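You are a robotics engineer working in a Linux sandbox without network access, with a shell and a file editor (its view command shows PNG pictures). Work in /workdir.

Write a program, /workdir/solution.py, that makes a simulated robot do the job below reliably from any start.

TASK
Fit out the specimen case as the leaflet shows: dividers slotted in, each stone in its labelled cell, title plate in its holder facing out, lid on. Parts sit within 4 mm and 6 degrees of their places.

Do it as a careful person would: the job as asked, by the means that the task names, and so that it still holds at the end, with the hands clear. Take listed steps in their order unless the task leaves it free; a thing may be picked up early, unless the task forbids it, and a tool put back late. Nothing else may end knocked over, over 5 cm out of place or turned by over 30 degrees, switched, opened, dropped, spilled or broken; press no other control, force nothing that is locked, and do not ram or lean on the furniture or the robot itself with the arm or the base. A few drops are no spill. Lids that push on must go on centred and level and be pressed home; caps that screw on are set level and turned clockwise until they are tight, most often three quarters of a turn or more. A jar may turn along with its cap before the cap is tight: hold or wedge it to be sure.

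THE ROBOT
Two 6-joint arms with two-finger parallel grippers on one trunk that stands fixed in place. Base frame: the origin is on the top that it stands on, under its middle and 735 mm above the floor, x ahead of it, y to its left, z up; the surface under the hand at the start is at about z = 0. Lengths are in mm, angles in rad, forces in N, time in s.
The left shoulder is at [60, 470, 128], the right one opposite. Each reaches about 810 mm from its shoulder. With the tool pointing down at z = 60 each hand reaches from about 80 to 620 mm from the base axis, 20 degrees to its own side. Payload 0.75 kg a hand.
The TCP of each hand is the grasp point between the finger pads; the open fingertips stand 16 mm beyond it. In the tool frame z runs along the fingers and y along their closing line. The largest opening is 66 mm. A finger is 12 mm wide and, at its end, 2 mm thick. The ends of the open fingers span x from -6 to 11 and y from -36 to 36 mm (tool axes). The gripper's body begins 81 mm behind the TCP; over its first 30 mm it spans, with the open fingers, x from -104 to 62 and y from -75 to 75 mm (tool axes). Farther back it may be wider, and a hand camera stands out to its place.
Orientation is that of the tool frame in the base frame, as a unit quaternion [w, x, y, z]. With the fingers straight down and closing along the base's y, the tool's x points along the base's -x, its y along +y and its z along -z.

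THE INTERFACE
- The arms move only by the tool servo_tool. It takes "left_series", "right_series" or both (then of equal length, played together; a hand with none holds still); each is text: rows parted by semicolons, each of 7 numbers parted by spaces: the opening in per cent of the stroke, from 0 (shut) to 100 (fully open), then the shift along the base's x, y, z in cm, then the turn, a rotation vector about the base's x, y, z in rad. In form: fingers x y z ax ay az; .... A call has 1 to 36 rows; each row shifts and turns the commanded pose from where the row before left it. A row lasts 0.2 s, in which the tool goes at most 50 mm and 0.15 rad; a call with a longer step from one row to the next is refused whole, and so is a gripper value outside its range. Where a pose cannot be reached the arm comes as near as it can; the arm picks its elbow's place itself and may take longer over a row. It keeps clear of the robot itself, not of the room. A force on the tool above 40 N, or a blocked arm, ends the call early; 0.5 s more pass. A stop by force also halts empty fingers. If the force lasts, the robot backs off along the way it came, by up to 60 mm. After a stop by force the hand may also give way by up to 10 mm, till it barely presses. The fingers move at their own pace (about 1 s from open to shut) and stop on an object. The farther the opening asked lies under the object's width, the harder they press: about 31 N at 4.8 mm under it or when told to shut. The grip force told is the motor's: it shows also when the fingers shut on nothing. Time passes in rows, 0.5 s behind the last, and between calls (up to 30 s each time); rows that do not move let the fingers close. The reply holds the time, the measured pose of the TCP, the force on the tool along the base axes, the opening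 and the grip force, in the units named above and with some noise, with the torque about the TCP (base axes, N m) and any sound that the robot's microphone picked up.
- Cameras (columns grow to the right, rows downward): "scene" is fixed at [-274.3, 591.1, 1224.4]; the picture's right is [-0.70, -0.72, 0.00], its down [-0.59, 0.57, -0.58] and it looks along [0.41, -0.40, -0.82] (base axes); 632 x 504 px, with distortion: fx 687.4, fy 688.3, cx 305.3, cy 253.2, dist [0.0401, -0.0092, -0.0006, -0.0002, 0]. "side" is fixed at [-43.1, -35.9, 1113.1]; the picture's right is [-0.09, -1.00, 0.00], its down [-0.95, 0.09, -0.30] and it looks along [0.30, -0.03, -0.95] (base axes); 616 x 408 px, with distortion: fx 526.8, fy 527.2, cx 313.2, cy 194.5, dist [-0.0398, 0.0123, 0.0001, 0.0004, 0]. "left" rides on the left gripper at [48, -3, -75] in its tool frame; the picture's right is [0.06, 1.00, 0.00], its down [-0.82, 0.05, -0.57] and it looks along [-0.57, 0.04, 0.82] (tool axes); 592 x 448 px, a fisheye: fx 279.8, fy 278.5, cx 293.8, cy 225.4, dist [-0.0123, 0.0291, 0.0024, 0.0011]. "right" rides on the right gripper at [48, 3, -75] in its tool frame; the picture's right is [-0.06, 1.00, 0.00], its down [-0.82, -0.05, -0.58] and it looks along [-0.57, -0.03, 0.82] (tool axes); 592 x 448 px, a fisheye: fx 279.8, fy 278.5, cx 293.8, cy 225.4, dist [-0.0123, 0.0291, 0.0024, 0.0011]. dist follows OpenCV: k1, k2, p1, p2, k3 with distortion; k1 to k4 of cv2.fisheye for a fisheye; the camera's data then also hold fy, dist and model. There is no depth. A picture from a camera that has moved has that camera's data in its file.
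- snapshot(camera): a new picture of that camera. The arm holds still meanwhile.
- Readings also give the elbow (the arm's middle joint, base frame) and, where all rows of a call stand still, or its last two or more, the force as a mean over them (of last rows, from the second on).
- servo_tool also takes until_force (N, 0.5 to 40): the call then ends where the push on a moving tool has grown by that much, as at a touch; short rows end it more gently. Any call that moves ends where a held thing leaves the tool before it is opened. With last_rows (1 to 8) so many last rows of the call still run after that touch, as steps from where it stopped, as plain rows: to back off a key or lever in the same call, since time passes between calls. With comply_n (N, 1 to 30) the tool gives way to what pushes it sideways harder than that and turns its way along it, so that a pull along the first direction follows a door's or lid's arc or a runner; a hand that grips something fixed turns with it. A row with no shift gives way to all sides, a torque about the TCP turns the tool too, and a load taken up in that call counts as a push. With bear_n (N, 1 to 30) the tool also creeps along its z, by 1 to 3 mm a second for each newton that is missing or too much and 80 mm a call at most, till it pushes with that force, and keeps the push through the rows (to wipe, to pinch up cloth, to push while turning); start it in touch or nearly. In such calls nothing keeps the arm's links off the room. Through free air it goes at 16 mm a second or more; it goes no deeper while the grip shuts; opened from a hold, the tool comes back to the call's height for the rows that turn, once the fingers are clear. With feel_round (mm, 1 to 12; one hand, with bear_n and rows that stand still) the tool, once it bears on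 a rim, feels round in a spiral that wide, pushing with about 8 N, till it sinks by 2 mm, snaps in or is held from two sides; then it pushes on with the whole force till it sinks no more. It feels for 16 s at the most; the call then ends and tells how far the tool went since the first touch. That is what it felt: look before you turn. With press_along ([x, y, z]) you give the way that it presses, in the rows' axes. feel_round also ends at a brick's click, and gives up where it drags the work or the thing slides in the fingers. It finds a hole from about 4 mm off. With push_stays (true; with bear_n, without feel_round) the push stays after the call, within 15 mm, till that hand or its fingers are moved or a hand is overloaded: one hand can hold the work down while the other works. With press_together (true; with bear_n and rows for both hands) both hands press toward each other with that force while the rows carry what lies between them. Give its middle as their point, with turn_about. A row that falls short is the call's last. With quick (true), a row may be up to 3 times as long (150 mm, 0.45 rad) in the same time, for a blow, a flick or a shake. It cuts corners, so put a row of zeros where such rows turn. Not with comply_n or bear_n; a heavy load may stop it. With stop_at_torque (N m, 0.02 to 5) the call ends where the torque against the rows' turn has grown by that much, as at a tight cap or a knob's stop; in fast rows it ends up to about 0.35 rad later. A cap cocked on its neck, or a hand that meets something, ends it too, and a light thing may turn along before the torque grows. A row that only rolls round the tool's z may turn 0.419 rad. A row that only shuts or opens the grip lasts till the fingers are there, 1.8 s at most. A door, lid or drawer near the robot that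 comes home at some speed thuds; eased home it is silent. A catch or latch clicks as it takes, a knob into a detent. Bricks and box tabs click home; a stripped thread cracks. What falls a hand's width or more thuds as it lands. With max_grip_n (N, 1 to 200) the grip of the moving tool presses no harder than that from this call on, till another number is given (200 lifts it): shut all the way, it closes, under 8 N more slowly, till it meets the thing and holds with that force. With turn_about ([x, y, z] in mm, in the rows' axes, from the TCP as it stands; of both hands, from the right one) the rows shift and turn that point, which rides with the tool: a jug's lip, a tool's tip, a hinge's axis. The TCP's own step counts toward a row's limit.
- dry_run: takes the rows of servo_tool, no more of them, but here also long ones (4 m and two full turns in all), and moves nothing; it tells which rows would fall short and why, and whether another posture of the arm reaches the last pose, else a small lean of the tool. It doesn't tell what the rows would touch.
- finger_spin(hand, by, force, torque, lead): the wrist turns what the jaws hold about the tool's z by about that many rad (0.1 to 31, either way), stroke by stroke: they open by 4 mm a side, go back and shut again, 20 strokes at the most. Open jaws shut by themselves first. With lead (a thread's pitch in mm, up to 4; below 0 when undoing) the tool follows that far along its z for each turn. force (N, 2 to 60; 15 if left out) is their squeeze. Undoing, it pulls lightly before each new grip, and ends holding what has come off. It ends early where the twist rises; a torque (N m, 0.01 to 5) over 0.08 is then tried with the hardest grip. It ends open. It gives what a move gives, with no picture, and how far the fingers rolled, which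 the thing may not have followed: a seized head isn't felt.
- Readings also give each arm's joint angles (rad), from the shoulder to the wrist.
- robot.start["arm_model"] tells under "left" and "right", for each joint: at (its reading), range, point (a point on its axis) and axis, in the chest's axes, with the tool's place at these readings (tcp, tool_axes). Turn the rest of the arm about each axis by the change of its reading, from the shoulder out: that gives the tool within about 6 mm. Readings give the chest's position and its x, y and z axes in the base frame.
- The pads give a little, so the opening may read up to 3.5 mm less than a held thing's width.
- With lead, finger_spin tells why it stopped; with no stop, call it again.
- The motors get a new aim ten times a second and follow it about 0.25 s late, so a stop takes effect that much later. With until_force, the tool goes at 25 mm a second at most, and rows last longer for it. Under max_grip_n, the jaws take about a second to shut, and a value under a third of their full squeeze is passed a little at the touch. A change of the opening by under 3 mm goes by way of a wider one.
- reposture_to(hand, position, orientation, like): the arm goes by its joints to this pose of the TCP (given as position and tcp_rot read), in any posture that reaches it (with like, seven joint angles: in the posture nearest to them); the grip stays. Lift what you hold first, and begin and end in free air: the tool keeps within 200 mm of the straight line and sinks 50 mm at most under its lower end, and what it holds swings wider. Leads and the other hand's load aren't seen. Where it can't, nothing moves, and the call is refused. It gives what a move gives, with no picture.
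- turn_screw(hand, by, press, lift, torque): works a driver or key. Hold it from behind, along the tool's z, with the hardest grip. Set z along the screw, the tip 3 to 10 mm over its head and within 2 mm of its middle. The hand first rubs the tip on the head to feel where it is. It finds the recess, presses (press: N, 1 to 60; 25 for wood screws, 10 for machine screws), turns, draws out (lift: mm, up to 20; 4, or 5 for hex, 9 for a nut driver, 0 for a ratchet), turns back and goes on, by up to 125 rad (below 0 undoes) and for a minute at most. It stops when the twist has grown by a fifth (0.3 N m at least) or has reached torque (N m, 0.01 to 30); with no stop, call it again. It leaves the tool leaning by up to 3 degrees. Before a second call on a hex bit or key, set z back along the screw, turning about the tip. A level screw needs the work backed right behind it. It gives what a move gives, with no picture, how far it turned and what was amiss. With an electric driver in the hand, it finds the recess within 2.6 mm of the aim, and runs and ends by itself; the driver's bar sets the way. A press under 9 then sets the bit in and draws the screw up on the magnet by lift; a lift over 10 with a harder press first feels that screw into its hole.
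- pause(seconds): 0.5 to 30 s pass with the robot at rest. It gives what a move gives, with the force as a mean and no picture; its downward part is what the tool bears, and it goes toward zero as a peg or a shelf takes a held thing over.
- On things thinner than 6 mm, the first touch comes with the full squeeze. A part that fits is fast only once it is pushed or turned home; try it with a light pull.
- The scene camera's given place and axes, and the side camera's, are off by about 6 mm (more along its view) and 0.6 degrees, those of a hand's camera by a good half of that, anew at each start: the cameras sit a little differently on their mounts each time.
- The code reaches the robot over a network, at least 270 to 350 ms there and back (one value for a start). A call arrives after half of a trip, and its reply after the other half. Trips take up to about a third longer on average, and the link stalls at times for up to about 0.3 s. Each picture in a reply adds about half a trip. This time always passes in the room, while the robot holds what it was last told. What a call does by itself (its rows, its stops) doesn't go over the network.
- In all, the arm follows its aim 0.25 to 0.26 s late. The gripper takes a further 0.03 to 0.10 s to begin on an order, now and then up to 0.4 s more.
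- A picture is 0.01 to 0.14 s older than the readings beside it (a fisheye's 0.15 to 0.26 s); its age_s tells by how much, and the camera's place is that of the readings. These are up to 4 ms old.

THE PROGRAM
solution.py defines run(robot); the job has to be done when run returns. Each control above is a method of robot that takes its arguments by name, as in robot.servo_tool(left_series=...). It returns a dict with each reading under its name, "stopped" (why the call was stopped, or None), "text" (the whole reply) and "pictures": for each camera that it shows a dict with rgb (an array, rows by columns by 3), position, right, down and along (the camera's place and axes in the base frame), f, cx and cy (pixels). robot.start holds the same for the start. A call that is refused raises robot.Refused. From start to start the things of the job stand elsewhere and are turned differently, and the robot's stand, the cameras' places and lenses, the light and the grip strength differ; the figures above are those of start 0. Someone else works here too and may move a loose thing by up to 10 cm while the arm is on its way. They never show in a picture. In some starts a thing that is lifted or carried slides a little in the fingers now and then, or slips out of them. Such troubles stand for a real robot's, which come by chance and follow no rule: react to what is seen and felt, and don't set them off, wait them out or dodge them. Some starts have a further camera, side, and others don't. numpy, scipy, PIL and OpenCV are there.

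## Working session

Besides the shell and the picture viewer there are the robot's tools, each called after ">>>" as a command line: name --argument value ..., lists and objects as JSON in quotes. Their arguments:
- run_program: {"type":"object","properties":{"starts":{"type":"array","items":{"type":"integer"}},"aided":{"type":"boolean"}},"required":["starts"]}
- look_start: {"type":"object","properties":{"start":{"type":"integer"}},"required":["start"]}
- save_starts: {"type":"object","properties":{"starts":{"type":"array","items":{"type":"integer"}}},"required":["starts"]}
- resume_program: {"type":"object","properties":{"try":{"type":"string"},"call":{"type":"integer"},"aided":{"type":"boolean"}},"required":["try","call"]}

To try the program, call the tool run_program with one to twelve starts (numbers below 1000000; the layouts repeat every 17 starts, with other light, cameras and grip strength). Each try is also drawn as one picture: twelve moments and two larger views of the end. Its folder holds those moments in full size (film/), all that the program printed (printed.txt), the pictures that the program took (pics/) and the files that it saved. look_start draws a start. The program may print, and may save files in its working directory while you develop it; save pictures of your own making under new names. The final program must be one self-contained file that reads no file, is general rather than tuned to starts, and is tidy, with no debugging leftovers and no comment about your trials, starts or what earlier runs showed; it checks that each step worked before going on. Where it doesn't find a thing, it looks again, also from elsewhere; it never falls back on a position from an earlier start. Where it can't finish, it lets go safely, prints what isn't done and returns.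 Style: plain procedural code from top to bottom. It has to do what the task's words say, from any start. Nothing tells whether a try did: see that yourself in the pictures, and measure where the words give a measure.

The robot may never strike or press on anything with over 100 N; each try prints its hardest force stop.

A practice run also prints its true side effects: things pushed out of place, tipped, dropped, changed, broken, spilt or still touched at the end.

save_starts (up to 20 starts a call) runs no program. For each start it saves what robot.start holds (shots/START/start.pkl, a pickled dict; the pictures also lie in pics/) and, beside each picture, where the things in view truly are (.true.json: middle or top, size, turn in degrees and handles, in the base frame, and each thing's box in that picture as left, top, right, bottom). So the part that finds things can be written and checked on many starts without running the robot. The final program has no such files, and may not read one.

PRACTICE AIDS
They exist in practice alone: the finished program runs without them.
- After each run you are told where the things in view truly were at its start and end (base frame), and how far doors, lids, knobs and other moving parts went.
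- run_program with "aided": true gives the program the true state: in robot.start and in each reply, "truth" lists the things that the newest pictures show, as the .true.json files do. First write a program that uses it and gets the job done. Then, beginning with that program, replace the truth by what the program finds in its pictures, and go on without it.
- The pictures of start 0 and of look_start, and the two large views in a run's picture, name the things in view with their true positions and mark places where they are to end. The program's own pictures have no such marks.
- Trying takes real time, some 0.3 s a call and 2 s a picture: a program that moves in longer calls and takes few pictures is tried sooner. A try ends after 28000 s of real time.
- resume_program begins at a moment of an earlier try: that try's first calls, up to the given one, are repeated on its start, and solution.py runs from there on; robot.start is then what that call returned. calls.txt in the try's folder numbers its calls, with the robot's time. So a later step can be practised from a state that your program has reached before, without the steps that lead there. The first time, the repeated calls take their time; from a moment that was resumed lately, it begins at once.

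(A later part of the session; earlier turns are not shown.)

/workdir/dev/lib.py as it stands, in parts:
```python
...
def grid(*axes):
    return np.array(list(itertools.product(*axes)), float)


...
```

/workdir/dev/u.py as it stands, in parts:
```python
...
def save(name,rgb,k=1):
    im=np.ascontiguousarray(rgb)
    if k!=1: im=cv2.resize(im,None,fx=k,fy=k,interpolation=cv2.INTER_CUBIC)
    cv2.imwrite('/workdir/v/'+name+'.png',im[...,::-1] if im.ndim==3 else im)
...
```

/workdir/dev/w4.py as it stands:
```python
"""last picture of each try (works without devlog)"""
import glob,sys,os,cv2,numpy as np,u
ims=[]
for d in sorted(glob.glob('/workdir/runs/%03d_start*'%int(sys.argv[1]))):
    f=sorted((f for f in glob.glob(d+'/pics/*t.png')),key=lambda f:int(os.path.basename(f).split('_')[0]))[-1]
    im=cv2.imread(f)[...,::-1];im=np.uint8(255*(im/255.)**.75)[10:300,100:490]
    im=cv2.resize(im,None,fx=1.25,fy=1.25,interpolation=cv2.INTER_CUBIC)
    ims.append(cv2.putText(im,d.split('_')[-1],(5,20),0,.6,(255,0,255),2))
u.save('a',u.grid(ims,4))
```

```bash
cd /workdir/dev; sed -n 1875,2227p /workdir/solution.py; cat p3.py; for d in /workdir/runs/021_start20{0,4}; do ls $d/pics | grep png | sort -n | tail -16 | tr '\n' ' '; echo; done
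```

```text
        plate['pose'], needed = plate['pose'] @ flip, BLANK_INK
        if plate['pose'][2, 1] < 0.7:
            with contextlib.suppress(Trouble):
                needed = title_ink()
        if ink > needed:
            plate['pose'] = plate['pose'] @ flip


def pick_up(name):
    """Pick a thing up after a close look. Tells the hand, and whether it is to pass it on."""
    if name == 'title plate':
        face_plate()
    hand, hold, opening, passing = choose_grasp(name, HANDS)
    for _ in range(3):
        arms[hand]['opening'] = opening
        hover(hand, things[name]['pose'] @ hold)
        before = things[name]['pose']
        try:
            confirm(name, photograph(hand))
        except Trouble:
            failed_grasps.append(before @ hold)
            raise
        if length(gap(before, things[name]['pose'])[:3]) < 10:
            break
    if name in STONES:
        _, hold, arms[hand]['opening'], passing = choose_grasp(name, [hand])
    goal = things[name]['pose'] @ hold
    if length(gap(tool_pose(hand), goal)[3:]) > 0.1:
        hover(hand, goal)
    if name in STRIPS and grip_widths(name, hold) > 20:
        goal = shift(z=-1.5) @ goal
    # A grasp counts as failed until it has lifted the thing.
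    failed_grasps.append(goal)
    go(hand, goal, within=1.6)
    if length(gap(goal, tool_pose(hand))[:3]) > 6:
        raise Trouble(f'the {hand} hand does not get down to the {name}')
    take_hold(hand, name)
    rise(hand)
    failed_grasps.pop()
    return hand, passing


def hand_over(giver):
    """Pass a strip to the other hand in the air. Tells whether there was a way to do so."""
    name, taker = arms[giver]['held'], OTHER[giver]
    hold = inverse(arms[giver]['in_hand'])[None]
    way = (meeting(name, giver, hold, np.zeros(1))
           or meeting(name, giver, hold, np.zeros(1), direct=False))
    if way is None:
        return False
    _, given, taken, pose = way
    travel(giver, joints_for(giver, pose @ given))
    arms[taker]['opening'] = 24
    travel(taker, joints_for(taker, things[name]['pose'] @ taken @ shift(z=-50)))
    sight_held(giver, [photograph(taker)])
    go(taker, things[name]['pose'] @ taken, within=1.0)
    arms[giver]['held'] = None
    try:
        take_hold(taker, name)
    except Trouble:
        arms[giver]['held'] = name
        doubted.discard(name)
        go(taker, tool_pose(taker) @ shift(z=-50))
        raise
    let_go(giver, 20)
    go(giver, tool_pose(giver) @ shift(z=-50))
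    return True


def drop_of(name):
    """The shift that brings a thing down on to the table, the mat or the rim of the case."""
    points = carried_points(name, things[name]['pose'])
    below = support_height(points) + RIM_HEIGHT * covered(points, ['case'], 0)
    return shift(z=(below - points[:, 2]).max())


def set_aside(hand):
    """Leave a thing on the table, if possible where the other hand can fetch it."""
    name = arms[hand]['held']
    pose = free_spot(hand, name)
    hover(hand, pose @ inverse(arms[hand]['in_hand']))
    carry(hand, pose)
    let_go(hand, 16)
    things[name]['pose'] = drop_of(name) @ things[name]['pose']
    set_down.add(name)
    rise(hand)


# --------------------------------------------------------------------------
# Putting things into the case
# --------------------------------------------------------------------------

def in_case(pose, up=0.0):
    return things['case']['pose'] @ shift(z=up) @ pose


def offset_from(pose, name):
    """How far a thing is from a pose given in the case's frame, along the case's axes."""
    return gap(pose, inverse(things['case']['pose']) @ things[name]['pose'])


def aligned(shot):
    """The picture, with its camera moved so that the case shows exactly where it is known to be."""
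    open_view(shot)
    pose, quality = fit(CASE, things['case']['pose'], [shot], (2, 2, 1.5, 0.3, 0.3, 0.5), ['case'])
    if quality < 0.33:
        doubted.add('case')
        raise Trouble('the case is not where it was')
    return shot | {'correction': things['case']['pose'] @ inverse(pose)}


def sight_held(hand, shots, spread=(4, 1.5, 3, 1, 2, 0.7), slides=(0,)):
    """Learn from pictures how a thing sits in the hand."""
    name = arms[hand]['held']
    pose, quality = refit(name, things[name]['pose'], shots, spread, slides)
    if quality < 0.4:
        raise Trouble(f'the {name} is not seen well in the hand')
    things[name]['pose'], arms[hand]['in_hand'] = pose, inverse(tool_pose(hand)) @ pose


def jiggle(hand, pose, swing):
    """Lower the thing in a hand to a pose, in small circles so that it finds its way in."""
    way = gap(pose, things[arms[hand]['held']]['pose'])[:3]
    left = np.linspace(1, 0, 3 + 6 * max(2, round(length(way) / 8)))[1:]
    angles = np.arange(len(left)) * np.pi / 3
    sway = np.c_[np.sin(angles), -np.cos(angles)] @ pose[:3, :2].T * swing
    sway[-2:] = 0
    guide(hand, [shift(*offset) @ pose for offset in np.outer(left, way) + sway])


def end_heights(name, pose):
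    """How far the two ends of a strip are above those of a pose in the case."""
    ends = np.outer((-1, 1), half_size(name) * (1, 0, 0))
    now = inverse(things['case']['pose']) @ things[name]['pose']
    return apply(now, ends)[:, 2] - apply(pose, ends)[:, 2]


def insert_divider(hand, name, release, shot):
    """Lower a divider into its slots in stages, while the other hand's camera watches its ends."""
    observer = OTHER[hand]
    side = aligned(side_view(observer, name, in_case(release, 35)))
    sight_held(hand, [shot, side], (4, 0.6, 3, 0.3, 3, 0.5), slides=range(-60, 61, 30))
    carry(hand, in_case(release, RIM_HEIGHT + 2), within=1.0)
    for up, limit, swing in ((20, 30, 1.8), (-2, 12, 1.1), (-5, 3.5, 1.1)):
        jiggle(hand, in_case(release, up), swing)
        sight_held(hand, [aligned(photograph(observer))], (2, 0, 3, 0, 2.5, 0))
        if end_heights(name, release).max() > limit:
            raise Trouble(f'the {name} does not go into its slots')
        if end_heights(name, release).max() < 3:
            break
    let_go(hand, 14)
    rise(hand)
    return photograph(observer)


def insert_stone(hand, name, release, shot):
    """Lower a stone into its cell and let it go."""
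    carry(hand, in_case(release, 28), within=1.6)
    carry(hand, in_case(release), step=8)
    let_go(hand, 8)
    rise(hand)
    return photograph(hand)


# The way of the title plate's left lower corner into the holder: down along the case's wall,
# sideways against the holder's post, and level. Each row: x, y, z, and the plate's tip.
PLATE_WAY = np.array([(-4, -2.5, 14, 0.12), (0.8, -2.5, 10, 0.12), (0.8, -2.5, 2.5, 0.12),
                      (0.8, 2.3, 2.5, 0.12), (0.8, 2.3, 2.5, 0), (0.8, 0.8, -2, 0)])


def plate_poses(release, rows):
    corner = PLATE_FOOT + (0, 35, 0)
    return [in_case(shift(*corner + row[:3]) @ turn('x', -row[3]) @ shift(*-corner) @ release)
            for row in rows]


def insert_plate(hand, name, release, shot):
    """Lead the title plate into its holder corner first, and let go if it is seen to be down."""
    observer = OTHER[hand]
    side = aligned(side_view(observer, name, in_case(release, 10)))
    sight_held(hand, [shot, side], (2, 0.4, 2, 0.5, 3, 0.5))
    carry(hand, plate_poses(release, [PLATE_WAY[0] + (-4, 0, 22, 0)])[0])
    carry(hand, plate_poses(release, PLATE_WAY)[0], within=1.0)
    confirm('case', photograph(hand))
    legs = [np.linspace(start, end, 6)[1:] for start, end in zip(PLATE_WAY, PLATE_WAY[1:])]
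    guide(hand, plate_poses(release, np.vstack(legs)))
    shots = [aligned(photograph(hand)), aligned(photograph(observer))]
    sight_held(hand, shots, (1.5, 0.7, 2, 1.5, 6, 0.7))
    if end_heights(name, release).max() > 3.5:
        go(hand, shift(z=12) @ tool_pose(hand), step=4)
        raise Trouble(f'the {name} does not go into its holder')
    let_go(hand, 5)
    go(hand, shift(z=20) @ tool_pose(hand) @ shift(z=-10))
    rise(hand)
    return seat_view(name)


def insert_lid(hand, name, release, shot):
    """Lower the lid, in wider and wider circles, until it has sunk in between the walls."""
    sight_held(hand, [shot], (1.5, 1.5, 1.5, 1.5, 1.5, 1.5))
    carry(hand, in_case(release, 11), within=0.9)
    for swing in (1.5, 3, 4, 5):
        jiggle(hand, in_case(release, -3), swing)
        if offset_from(release, name)[2] < 2:
            let_go(hand, 20)
            go(hand, shift(z=50) @ tool_pose(hand))
            return seat_view(name)
    raise Trouble('the lid does not go in between the walls')


def seat_view(name):
    """Photograph a thing's place in the case."""
    pose, half = in_case(seat(name)), half_size(name)
    hand = nearest_hand(pose[:3, 3])
    if name in STRIPS:
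        return side_view(hand, name, pose)
    eye = pose[:3, 3] + (-30, 0, 150 + half.max() / 2)
    return look(hand, apply(pose, half * CORNERS), eye, [name])


def nearest_seat(name):
    """A thing's place in the case, with the thing turned the way round that it is."""
    return min(seat(name), seat(name) @ HALF_TURN,
               key=lambda place: length(offset_from(place, name)[3:]))


def sight_seat(name, shot):
    """Learn from a picture how a thing lies that ought to be in its place."""
    shot = aligned(shot)
    doubted.add(name)
    if name not in STONES:
        spread = 1.5, 1.5, 3, 1.5, 250 / half_size(name)[0], 0.7
        pose, quality = refit(name, in_case(nearest_seat(name)), [shot], spread)
        if quality > 0.45:
            note(name, pose)
    elif outline := outline_in_case(name, shot):
        note_stone(name, outline)


def take_seat(name):
    """Count a thing as done if it has been seen in its place. Tells whether it has."""
    place, corners = nearest_seat(name), half_size(name) * CORNERS
    off = length(offset_from(place, name)[:3])
    askew = length(apply(things[name]['pose'], corners) - apply(in_case(place), corners)).max()
    if is_known(name) and (off < 24 if name in STONES else off < 3.5 and askew < 5.5):
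        things[name].update(seat=place, pose=in_case(place))
    return 'seat' in things[name]


def deliver(hand, name):
    """Bring the thing in a hand to its place. Tells whether that hand could reach it."""
    hold = inverse(arms[hand]['in_hand'])
    costs = release_costs(hand, name, hold[None])[0]
    if not np.isfinite(costs).any():
        return False
    release = releases(name)[0][costs.argmin()]
    hover(hand, in_case(release) @ hold)
    shot = photograph(hand)
    confirm('case', shot)
    insert = (insert_stone if name in STONES else insert_divider if name in DIVIDERS
              else insert_lid if name == 'lid' else insert_plate)
    sight_seat(name, insert(hand, name, release, shot))
    if not take_seat(name):
        raise Trouble(f'the {name} is not seen in its place')
    return True


def advance(name):
    """Do the next thing that it takes to get a thing into its place."""
    if not is_known('case'):
        find_again('case')
    hand, passing = next((hand for hand in HANDS if arms[hand]['held'] == name), None), False
    if hand is None:
        if name in things and length(offset_from(seat(name), name)[:3]) < 25:
            sight_seat(name, seat_view(name))
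        if not is_known(name):
            find_again(name)
        if take_seat(name):
            return
        hand, passing = pick_up(name)
    if (passing or not deliver(hand, name)) and not (name in STRIPS and hand_over(hand)):
        set_aside(hand)


def put_down(hand):
    """Get rid of a thing that cannot be brought to its place: on a free spot, or where it is."""
    with contextlib.suppress(Trouble):
        rise(hand)
        set_aside(hand)
    if name := arms[hand]['held']:
        with contextlib.suppress(Trouble):
            go(hand, drop_of(name) @ tool_pose(hand), step=6)
        with contextlib.suppress(Trouble):
            let_go(hand, 16)
        doubted.add(name)


def put_in_place(name):
    """Try to get a thing into its place, and end with empty hands. Tells whether it is there."""
    for _ in range(8):
        if 'seat' in things.get(name, {}):
            break
        try:
            for hand in HANDS:
                rise(hand)
            advance(name)
        except Trouble as trouble:
            print(f'{name}: {trouble}')
            if isinstance(trouble, Lost):
                break
    for hand in set(HANDS) - set(free_hands()):
        put_down(hand)
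    return 'seat' in things.get(name, {})


# --------------------------------------------------------------------------
# The job
# --------------------------------------------------------------------------

STEPS = (DIVIDERS, STONES, ['title plate'], ['lid'])
MOST_FAILURES = 4


def begin(robot):
    session['robot'] = robot
    for hand in HANDS:
        arms[hand] = {'errors': np.zeros(18), 'held': None, 'opening': FULL_OPENING}
    take_readings(robot.start)
    for arm in arms.values():
        arm['aimed'] = arm['joints']


def run(robot):
    begin(robot)
    undone, failures = [name for step in STEPS for name in step], 0
    try:
        explore()
        for step in STEPS:
            # What has failed gets a second turn, once the others are out of the way.
            for name in [*step, *step]:
                if name not in undone or failures > MOST_FAILURES:
                    continue
                if put_in_place(name):
                    undone.remove(name)
                else:
                    failures += 1
    except Trouble as trouble:
        print(f'The job cannot be begun: {trouble}')
    for hand in (*HANDS, *HANDS):
        with contextlib.suppress(Trouble):
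            rise(hand)
            rest(hand)
    print('Not in place: ' + ', '.join(undone) if undone else 'The case is fitted out and closed.')
from rl import *
import sys
ims=[]
for d in runs(int(sys.argv[1])):
    L=load(d);ms={m[0]:m for m in L['marks']}
    if 'title plate' not in ms: continue
    c=ms['title plate'][1]
    i=[k for k,(s,_) in enumerate(L['shots']) if s['call']<=c][-1];restore(ms['title plate'][2]);s=getshot(L,i)
    try: s=aligned(s)
    except Trouble: pass
    F=things['case']['pose']@shift(-106,0,14)@turn('z',-np.pi/2)@turn('x',-np.pi/2)
    im=plan_view(s,F,(110,64),.2)[0];im=np.uint8(255*(im/255).clip(0,1)**.55)
    for y in (-35,35): cv2.line(im,(int((55+y)*5),0),(int((55+y)*5),25),(255,0,0))
    for z in (27,17.5): cv2.line(im,(0,int((32-(z-14))*5)),(60,int((32-(z-14))*5)),(255,0,0))
    ims.append(cv2.putText(im,d[-8:]+' %d'%s['call'],(5,310),0,.6,(255,0,255),2))
u.save('a',u.grid(ims,3))
488_right.png 497_right.png 499_right.png 505_right.png 512_right.png 514_right.png 518_left.png 523_left.png 525_right.png 531_left.png 533_left.png 534_right.png 538_left.png 540_left.png 549_left.png 558_left.png 
519_right.png 525_right.png 527_left.png 532_right.png 534_right.png 535_left.png 540_right.png 542_left.png 548_right.png 551_right.png 552_left.png 557_right.png 559_right.png 561_left.png 567_left.png 578_right.png 
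```

```bash
cd /workdir/dev; export OMP_NUM_THREADS=1; cat > w5.py <<'E'
"""last N hand pictures of a try"""
import glob,sys,os,cv2,numpy as np,u
d=glob.glob('/workdir/runs/%03d_start%s'%(int(sys.argv[1]),sys.argv[2]))[0]
fs=sorted((f for f in glob.glob(d+'/pics/*.png')),key=lambda f:int(os.path.basename(f).split('_')[0]))[-int(sys.argv[3]):]
ims=[]
for f in fs:
    im=cv2.imread(f)[...,::-1];im=np.uint8(255*(im/255.)**.7);im=cv2.resize(im,(480,364),interpolation=cv2.INTER_AREA)
    ims.append(cv2.putText(im,os.path.basename(f),(5,20),0,.6,(255,0,255),2))
u.save('a',u.grid(ims,4))
E
python w5.py 21 204 16
```

```text
(no output)
```

View /workdir/v/a.png

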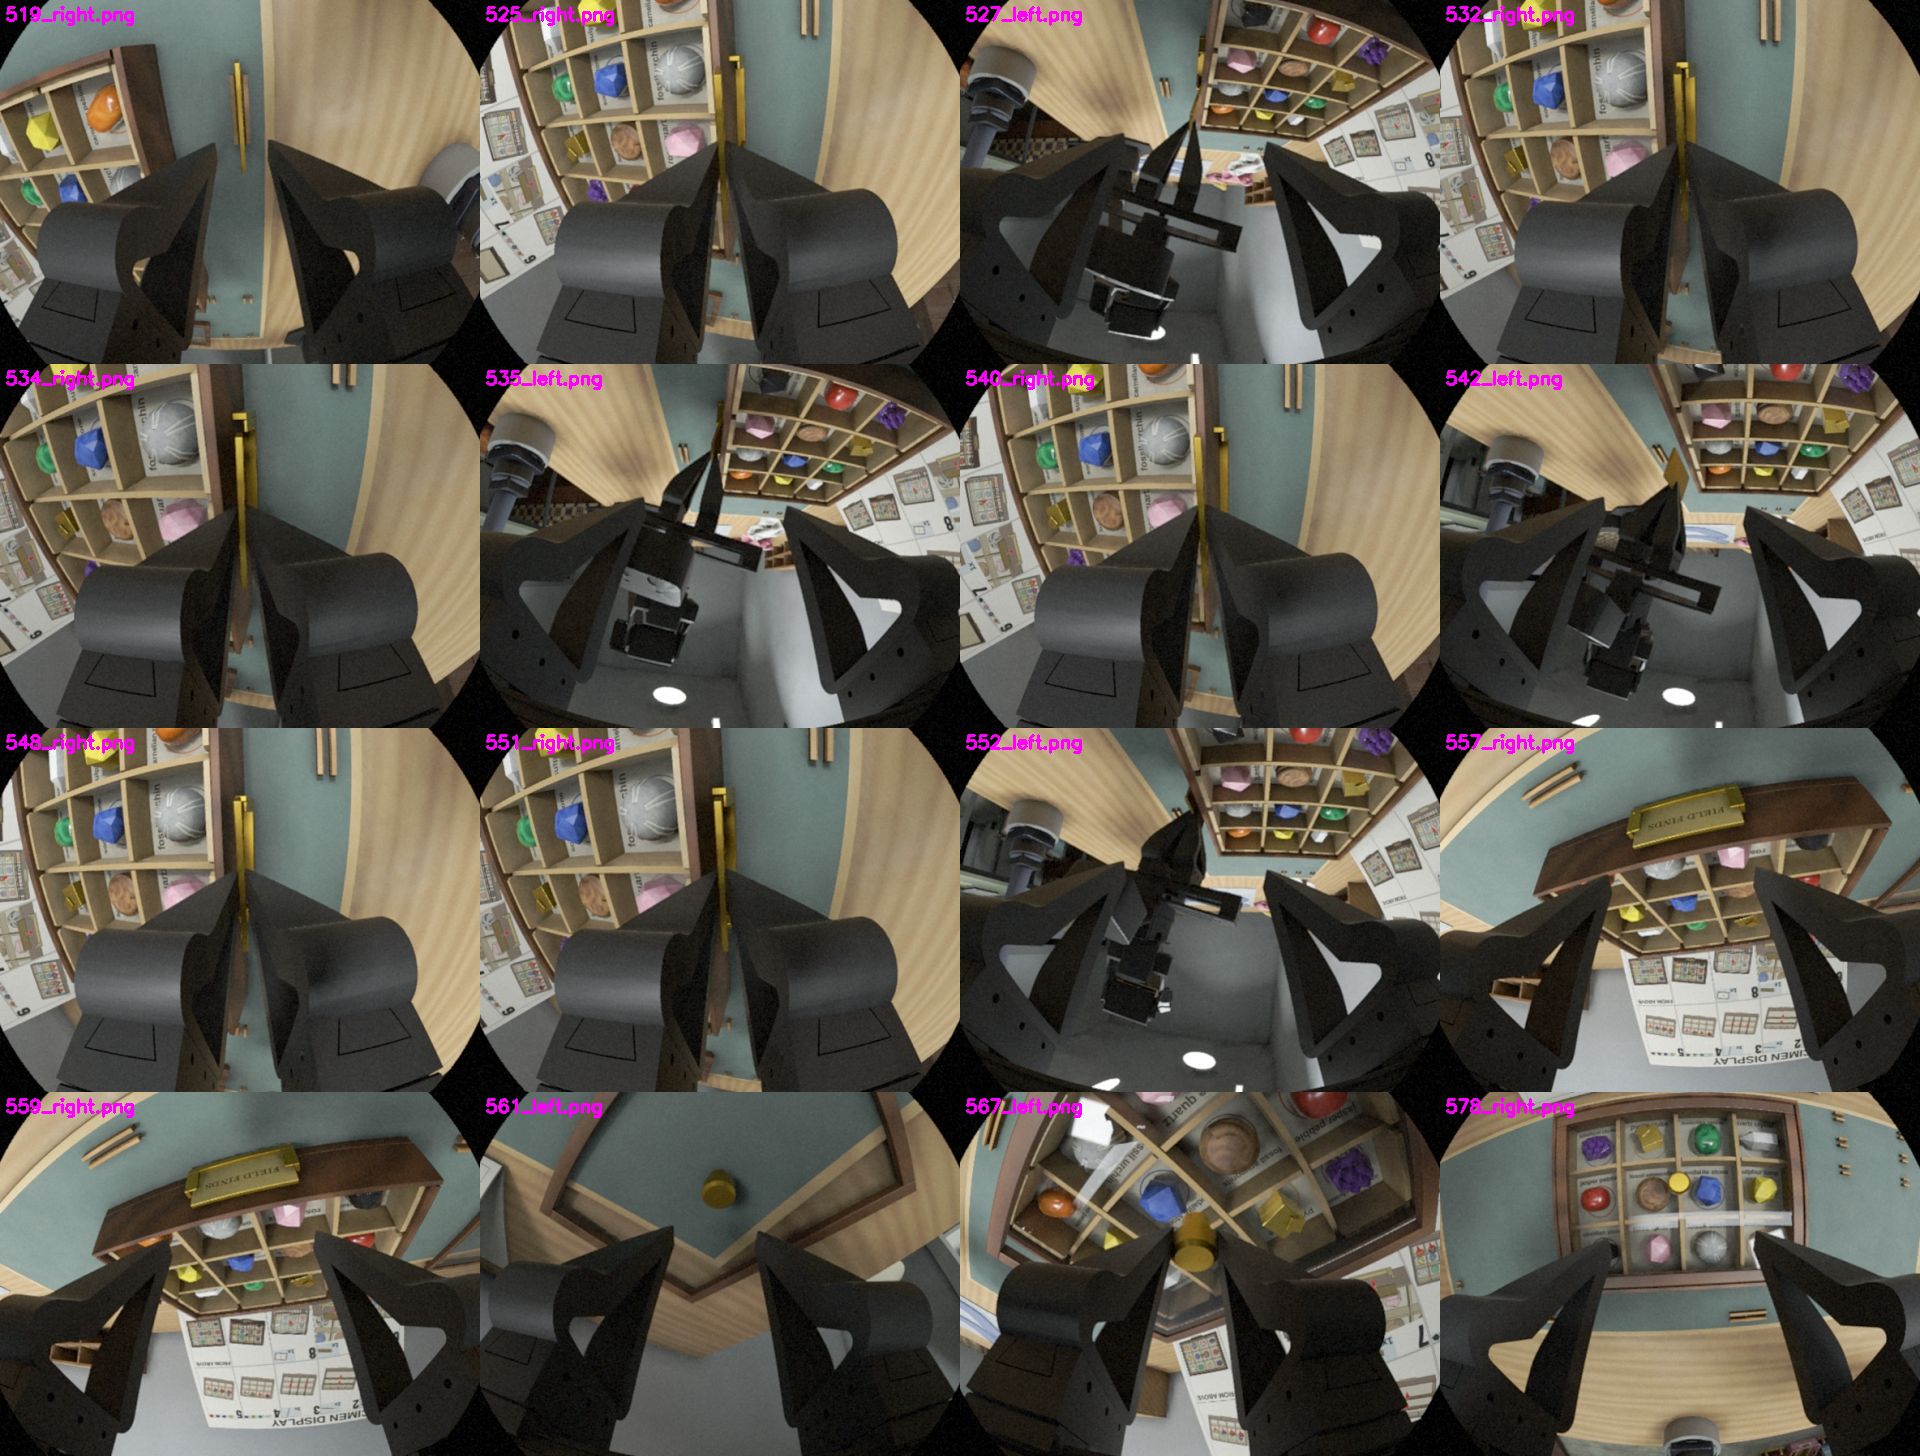

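```bash
cd /workdir/dev; export OMP_NUM_THREADS=1; cat > w6.py <<'E'
"""plate seat picture of each try (4th last), turned upright"""
import glob,sys,os,cv2,numpy as np,u
ims=[]
for d in sorted(glob.glob('/workdir/runs/%03d_start*'%int(sys.argv[1]))):
    fs=sorted((f for f in glob.glob(d+'/pics/*t.png')),key=lambda f:int(os.path.basename(f).split('_')[0]))
    f=fs[-4]
    im=cv2.imread(f)[...,::-1];im=np.uint8(255*(im/255.)**.6)[30:190,170:420][::-1,::-1]
    im=cv2.resize(im,None,fx=2.5,fy=2.5,interpolation=cv2.INTER_CUBIC)
    ims.append(cv2.putText(im,d.split('_')[-1]+' '+os.path.basename(f),(5,20),0,.6,(255,0,255),2))
u.save('a',u.grid(ims,3))
E
python w6.py 21
```

```text
(no output)
```

View /workdir/v/a.png

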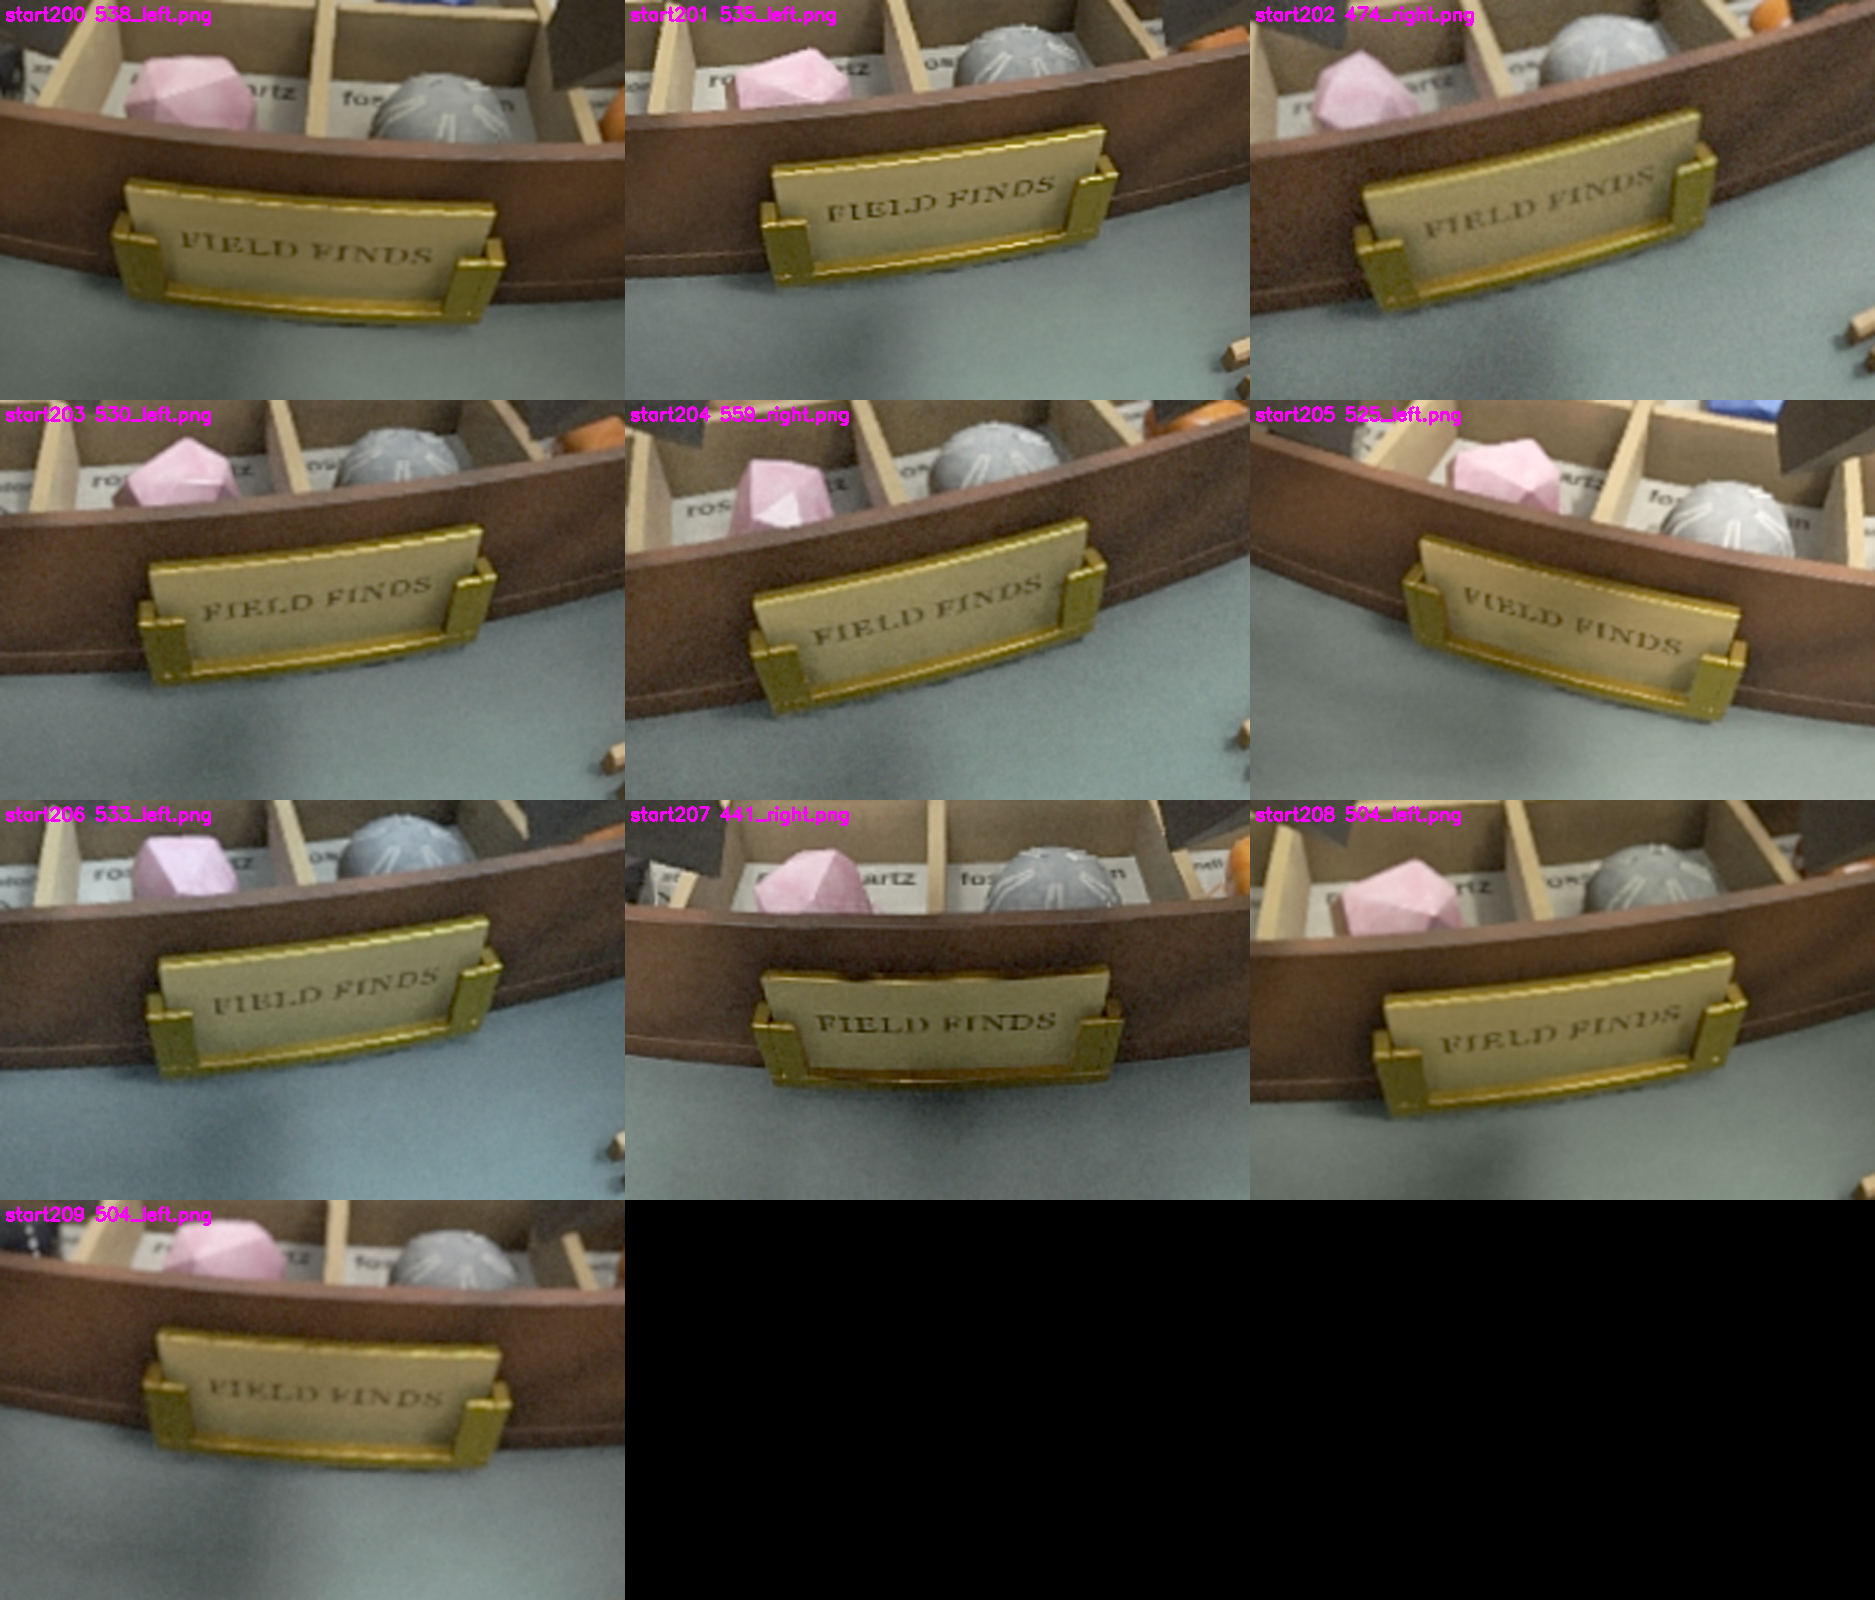

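```bash
cd /workdir; ls dev
```

```text
build.py
c20.py
c21.py
cal0.pkl
cal1.pkl
cal8.pkl
calib.pkl
clean.py
cov.npz
cov.py
cov2.py
d1.py
d2.py
d3.py
d4.py
d5.py
d6.py
devlog.py
e20.py
e21.py
e22.py
e23.py
e24.py
e25.py
e26.py
e27.py
e28.py
e29.py
e30.py
e31.py
ed.py
f1.py
f2.py
f3.py
f4.py
fingers.pkl
g1.py
g10.py
g2.py
g3.py
g4.py
g5.py
g6.py
g7.py
g8.py
g9.py
geo.py
k1.py
k10.py
k11.py
k12.py
k13.py
k14.py
k15.py
k16.py
k17.py
k18.py
k19.py
k2.py
k20.py
k21.py
k3.py
k4.py
k5.py
k6.py
k7.py
k8.py
k9.py
kin.py
lib.py
m1.py
m2.py
m3.py
m4.py
m5.py
mini.py
mock.py
n1.py
n2.py
n3.py
n4.py
n5.py
p1.py
p2.py
p3.py
probe.pkl
q1.py
q2.py
q3.py
q4.py
q5.py
q6.py
q7.py
q8.py
q9.py
r1.py
r2.py
r3.py
r4.py
r5.py
r6.py
r7.py
r8.py
recal.pkl
ringfit.py
ringposes.pkl
rl.py
s1.py
s2.py
s9.py
sight.pkl
stonefeat.pkl
t1.py
t2.py
t3.py
t4.py
t5.py
t6.py
t7.py
t8.py
t9.py
u.py
v.py
w1.py
w2.py
w3.py
w4.py
w5.py
w6.py
x1.py
x2.py
x3.py
x4.py
x5.py
x6.py
```

View /workdir/start0/pics/000_side.png

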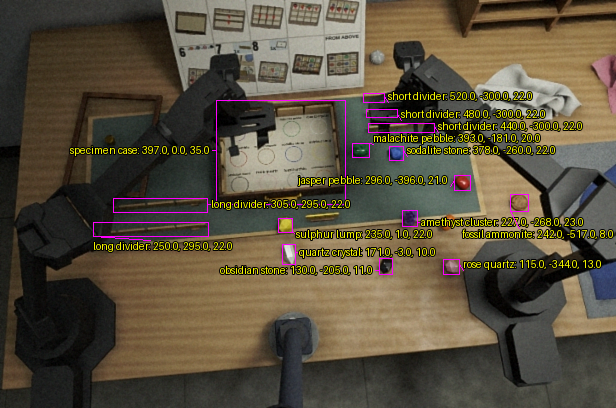

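```bash
cd /workdir; grep -n "CIRCLE\|RING\|def seat\|def releases\|CELL" solution.py | head -40; sed -n '/^def seat(/,/^def release_costs/p' solution.py; sed -n '/^def outline_in_case/,/^def /p;/^def note_stone/,/^def /p;/^def take_hold/,/^def /p;/^def let_go/,/^def /p;/^def carry/,/^def /p' solution.py; cat dev/rl.py
```

```text
685:CELLS = grid((PITCH, 0, -PITCH), np.array([1.5, 0.5, -0.5, -1.5]) * PITCH, [0])
686:RING_OFFSET, RING_RADIUS = -3.1, 18.6
688:RING_INKS = np.array([(6, 8, 4), (3, 4, 9), (7, 4, 6), (1, 1, 1), (3, 6.5, 7), (4, 6, 7),
698:RINGS = make_shape(CASE_WALLS, *[circle(*cell, RING_RADIUS, ink=True) for cell in CELLS])
702:    *[circle(*cell + (RING_OFFSET, 0, 0), RING_RADIUS, ink=True) for cell in CELLS],
877:        ring = np.exp(-0.5 * ((away - RING_RADIUS * scale) / 1.5) ** 2)
878:        disc = 1.0 * (away < (RING_RADIUS + 5) * scale)
880:        likeness = (rings / length(rings)[..., None]) @ (RING_INKS.T / length(RING_INKS))
885:            steps = np.rint(apply(turn('z', angle), CELLS) * scale / 2).astype(int) + margin
916:    return sighting(shot, RINGS, pose, (3, 3, 5, 3, 3, 1.5))
941:            place = pose if seen['shape'] is RINGS else tool_pose(shot['hand'], shot['joints'], own)
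1547:    note('case', card @ shift(-RING_OFFSET))
1633:def seat(name):
1636:        cell, height = CELLS[list(STONES).index(name)], STONES[name][0][2]
1637:        return shift(*cell + (RING_OFFSET / 2, 0, height / 2))
1647:def releases(name):
2085:def seat_view(name):
def seat(name):
    """Where a thing belongs, in the frame of the case."""
    if name in STONES:
        cell, height = CELLS[list(STONES).index(name)], STONES[name][0][2]
        return shift(*cell + (RING_OFFSET / 2, 0, height / 2))
    if name in LONG_DIVIDERS:
        return shift(PITCH * (0.5 - LONG_DIVIDERS.index(name)), 0, 13) @ turn('z', np.pi / 2)
    if name in SHORT_DIVIDERS:
        return shift(0, PITCH * (1 - SHORT_DIVIDERS.index(name)), 13)
    if name == 'lid':
        return shift(z=RIM_HEIGHT)
    return shift(-104.7, 0, 13.5) @ turn('z', -np.pi / 2)


def releases(name):
    """The poses, in the frame of the case, at which a thing may be let go, and their costs."""
    if name in STONES:
        drop, bearing = grid((1, 4, 7, 10, 13, 16), np.arange(16) * np.pi / 8).T
        poses = np.array([shift(z=up) for up in drop]) @ seat(name) @ turn('z', bearing)
        return poses, drop ** 2 / 20
    if name == 'title plate':
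        leaning = shift(*PLATE_FOOT) @ turn('z', -np.pi / 2) @ turn('x', PLATE_LEAN) @ shift(z=15.5)
        return leaning[None], np.zeros(1)
    return np.array([seat(name), seat(name) @ HALF_TURN]), np.zeros(2)


def awkwardness(hand, tools, opening, name):
    """For each pose of the TCP, how hard it is to come down to; infinite where that can't be."""
    flat = tools.reshape(-1, 4, 4)
    joints = joints_for(hand, flat)
    margin = np.minimum(joint_margin(joints), joint_margin(joints_for(hand, shift(z=65) @ flat)))
    balls = hand_balls(opening)
    balls[balls[:, 3] > 0, 3] += 4
    cost = np.full(len(flat), np.inf)
    reachable = np.flatnonzero(margin > 0.02)
    for first in range(0, len(reachable), 200):
        some = reachable[first:first + 200]
        room = clearance(hand, joints[some], balls, [name], floor=0 if name in STRIPS else -2,
                         other_arm=False)
        strain = 0.2 / (margin[some] + 0.05) + 3 / (np.abs(room) + 0.7)
        cost[some] = np.where(room > 0.3, strain, np.inf)
        cost[some] += 12 * np.exp(-np.abs(base_gap(hand, joints[some], balls)) / 9)
    return (cost + 0.1 * np.abs(joints[:, 5] - arms[hand]['joints'][5])).reshape(tools.shape[:-2])


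def release_costs(hand, name, holds):
def outline_in_case(name, shot):
    """Find a stone that lies in the case by its colour: its middle and its widths; or None."""
    size, tone, variation = STONES[name]
    frame, eye = things['case']['pose'] @ shift(z=0.7 * size[2]), camera_pose(shot)[:3, 3]
    view, valid = tones(shot, frame, (180, 240), 2)
    points = plan_points(frame, (180, 240), 2)
    on_card = eye + (points[valid] - eye) * (eye[2] - CARD_HEIGHT - 1) / (eye[2] - frame[2, 3])
    valid[valid] = ~hidden(eye, on_card, STONES)
    for other in STONES:
        if 'seat' in things.get(other, {}):
            valid &= length(points - things[other]['pose'][:3, 3]) > 26
    valid = cv2.erode(np.float32(valid), np.ones((3, 3)))
    if valid.sum() < 100:
        return None
    view = cv2.GaussianBlur(view, (0, 0), 0.7)
    view[..., 2] -= np.percentile(view[valid > 0, 2], 60) - 0.35
    stony = np.exp(-0.5 * length((view - tone) / np.add(variation, (0, 0, 0.3))) ** 2)
    bare = np.exp(-0.5 * length((view[..., :2] - CARD_TINT) / (0.035, 0.06)) ** 2)
    likeness = valid * stony / (stony + bare + 0.01)
    score = cv2.GaussianBlur(likeness, (0, 0), 3.5) / cv2.GaussianBlur(valid, (0, 0), 3.5).clip(0.8)
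    score += 0.2 * (length((points - things[name]['pose'][:3, 3])[..., :2]) < 22)
    if score.max() < 0.55:
        return None
    near = length(points - points[np.unravel_index(score.argmax(), score.shape)]) < 23
    weights, angles = likeness[near] ** 2, np.arange(24) * np.pi / 24
    long_axis = np.linalg.eigh(np.cov(points[near, :2].T, aweights=weights))[1][:, 1]
    angles -= np.arctan2(long_axis[1], long_axis[0])
    return {'middle': np.average(points[near], axis=0, weights=weights), 'eye': eye,
            'widths': np.hypot(size[0] * np.cos(angles), size[1] * np.sin(angles))}


def mismatch(name, outline):
def note_stone(name, outline):
    """Enter a stone among the things; its frame's y runs the way in which it is narrowest."""
    widths, height = outline['widths'], STONES[name][0][2]
    narrowest = widths.argmin()
    widths = np.roll(widths, -narrowest)
    middle, eye = outline['middle'], outline['eye']
    level = support_height(middle + grid((-7, 0, 7), (-7, 0, 7), [0])).mean() + height / 2
    middle = eye + (middle - eye) * (level - eye[2]) / (middle[2] - eye[2])
    shape = make_shape([(0, 0, 0, widths[12] / 2 - 1, widths[0] / 2 - 1, height / 2)])
    things[name] = {'shape': shape, 'widths': widths,
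                    'pose': shift(*middle) @ turn('z', narrowest * np.pi / 24 - np.pi / 2)}
    doubted.discard(name)


def stone_costs(names, seen):
def carry(hand, pose, step=14, within=None):
    """Slide the thing in a hand to a pose."""
    go(hand, pose @ inverse(arms[hand]['in_hand']), step, within)


def guide(hand, poses):
def take_hold(hand, name):
    """Close the fingers on a thing, which they draw to their middle."""
    arm = arms[hand]
    in_hand = inverse(tool_pose(hand)) @ things[name]['pose']
    width, opening = grip_widths(name, inverse(in_hand)), arm['opening']
    set_opening(hand, 0)
    if not (1 if name in STRIPS else width / 2) < arm['width'] < 1.35 * width + 4:
        doubted.add(name)
        set_opening(hand, opening)
        raise Trouble(f'the fingers did not close on the {name}')
    if name in STRIPS:
        along, across = in_hand[:3, 0] * (1, 0, 1), in_hand[:3, 1]
        if arm['width'] < 8:
            across = across * (0, 1, 0)
        axes = np.array([along, np.cross(np.cross(along, across), along), np.cross(along, across)])
        in_hand[:3, :3] = axes.T / length(axes)
    in_hand[1, 3] = 0
    arm.update(held=name, in_hand=in_hand, grip=arm['width'])


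def let_go(hand, gap_width):
def let_go(hand, gap_width):
    arms[hand]['held'] = None
    set_opening(hand, arms[hand]['grip'] + gap_width)


def side_view(hand, name, pose):
"""offline access to a run's log"""
import pickle,glob,os,copy,time,json,numpy as np,cv2,u,lib
from lib import *
np.set_printoptions(suppress=True,linewidth=220,precision=2)
def rundir(r,s=None): return sorted(glob.glob(f'/workdir/runs/{r:03d}_start{"*" if s is None else s}'))[0]
def runs(*rs): return [d for r in rs for d in sorted(glob.glob(f'/workdir/runs/{r:03d}_start*'),key=lambda d:int(d.split('start')[-1]))]
def load(d): 
    L=pickle.load(open(d+'/log.pkl','rb'));L['dir']=d;L['files']=sorted((f for f in glob.glob(d+'/pics/*t.png') if not os.path.basename(f).startswith('000_')),key=lambda f:int(os.path.basename(f).split('_')[0]));assert len(L['files'])>=len(L['shots']);return L
def restore(st):
    st=copy.deepcopy(st);st['things']={k.replace('sea urchin','fossil urchin'):v for k,v in st['things'].items()}
    for k,v in (('arms',arms),('things',things),('session',session)): v.clear();v.update(st[k])
    doubted.clear();doubted.update(st.get('doubted',()));rests[:]=st.get('rests',[]);failed_grasps[:]=st.get('failed',[])
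def getshot(L,i):
    s=dict(L['shots'][i][0]);s.pop('open',None);s.setdefault('correction',np.eye(4));s['rgb']=cv2.imread(L['files'][i])[...,::-1].copy();return s
def shot_at(L,call): return [i for i,(s,_) in enumerate(L['shots']) if s['call']==call][0]
def at(L,name): restore([m for m in L['marks'] if m[0]==name][0][2])
def draw(shot,items,k=1,gam=.7):
    im=(255*(shot['rgb']/255.)**gam).astype(np.uint8)
    if k!=1: im=cv2.resize(im,None,fx=k,fy=k,interpolation=cv2.INTER_CUBIC)
    cam=camera_pose(shot)
    for shape,pose,col in items:
        e=shape['edges'];ok=~behind(apply(inverse(pose),cam[:3,3]),e[:,:3],shape['screens'],.3)
        for a,b in zip(*[(project(shot,apply(inverse(cam)@pose,e[ok,:3]+s*e[ok,3:6]*.7))+.5)*k-.5 for s in (-1,1)]):
            cv2.line(im,np.int32(a*16).tolist(),np.int32(b*16).tolist(),col,1,cv2.LINE_AA,4)
    return im
def rel(a,b): return gap(np.eye(4),inverse(a)@b)*[1,1,1,57.3,57.3,57.3]
def vec(T): return rel(np.eye(4),T)
def readings(L,c):
    take_readings(L['calls'][c-1][2])
```

```bash
cd /workdir; cmp solution.py runs/021_start200/solution.py && echo same; cp solution.py solution_021.py
```

```text
same
```

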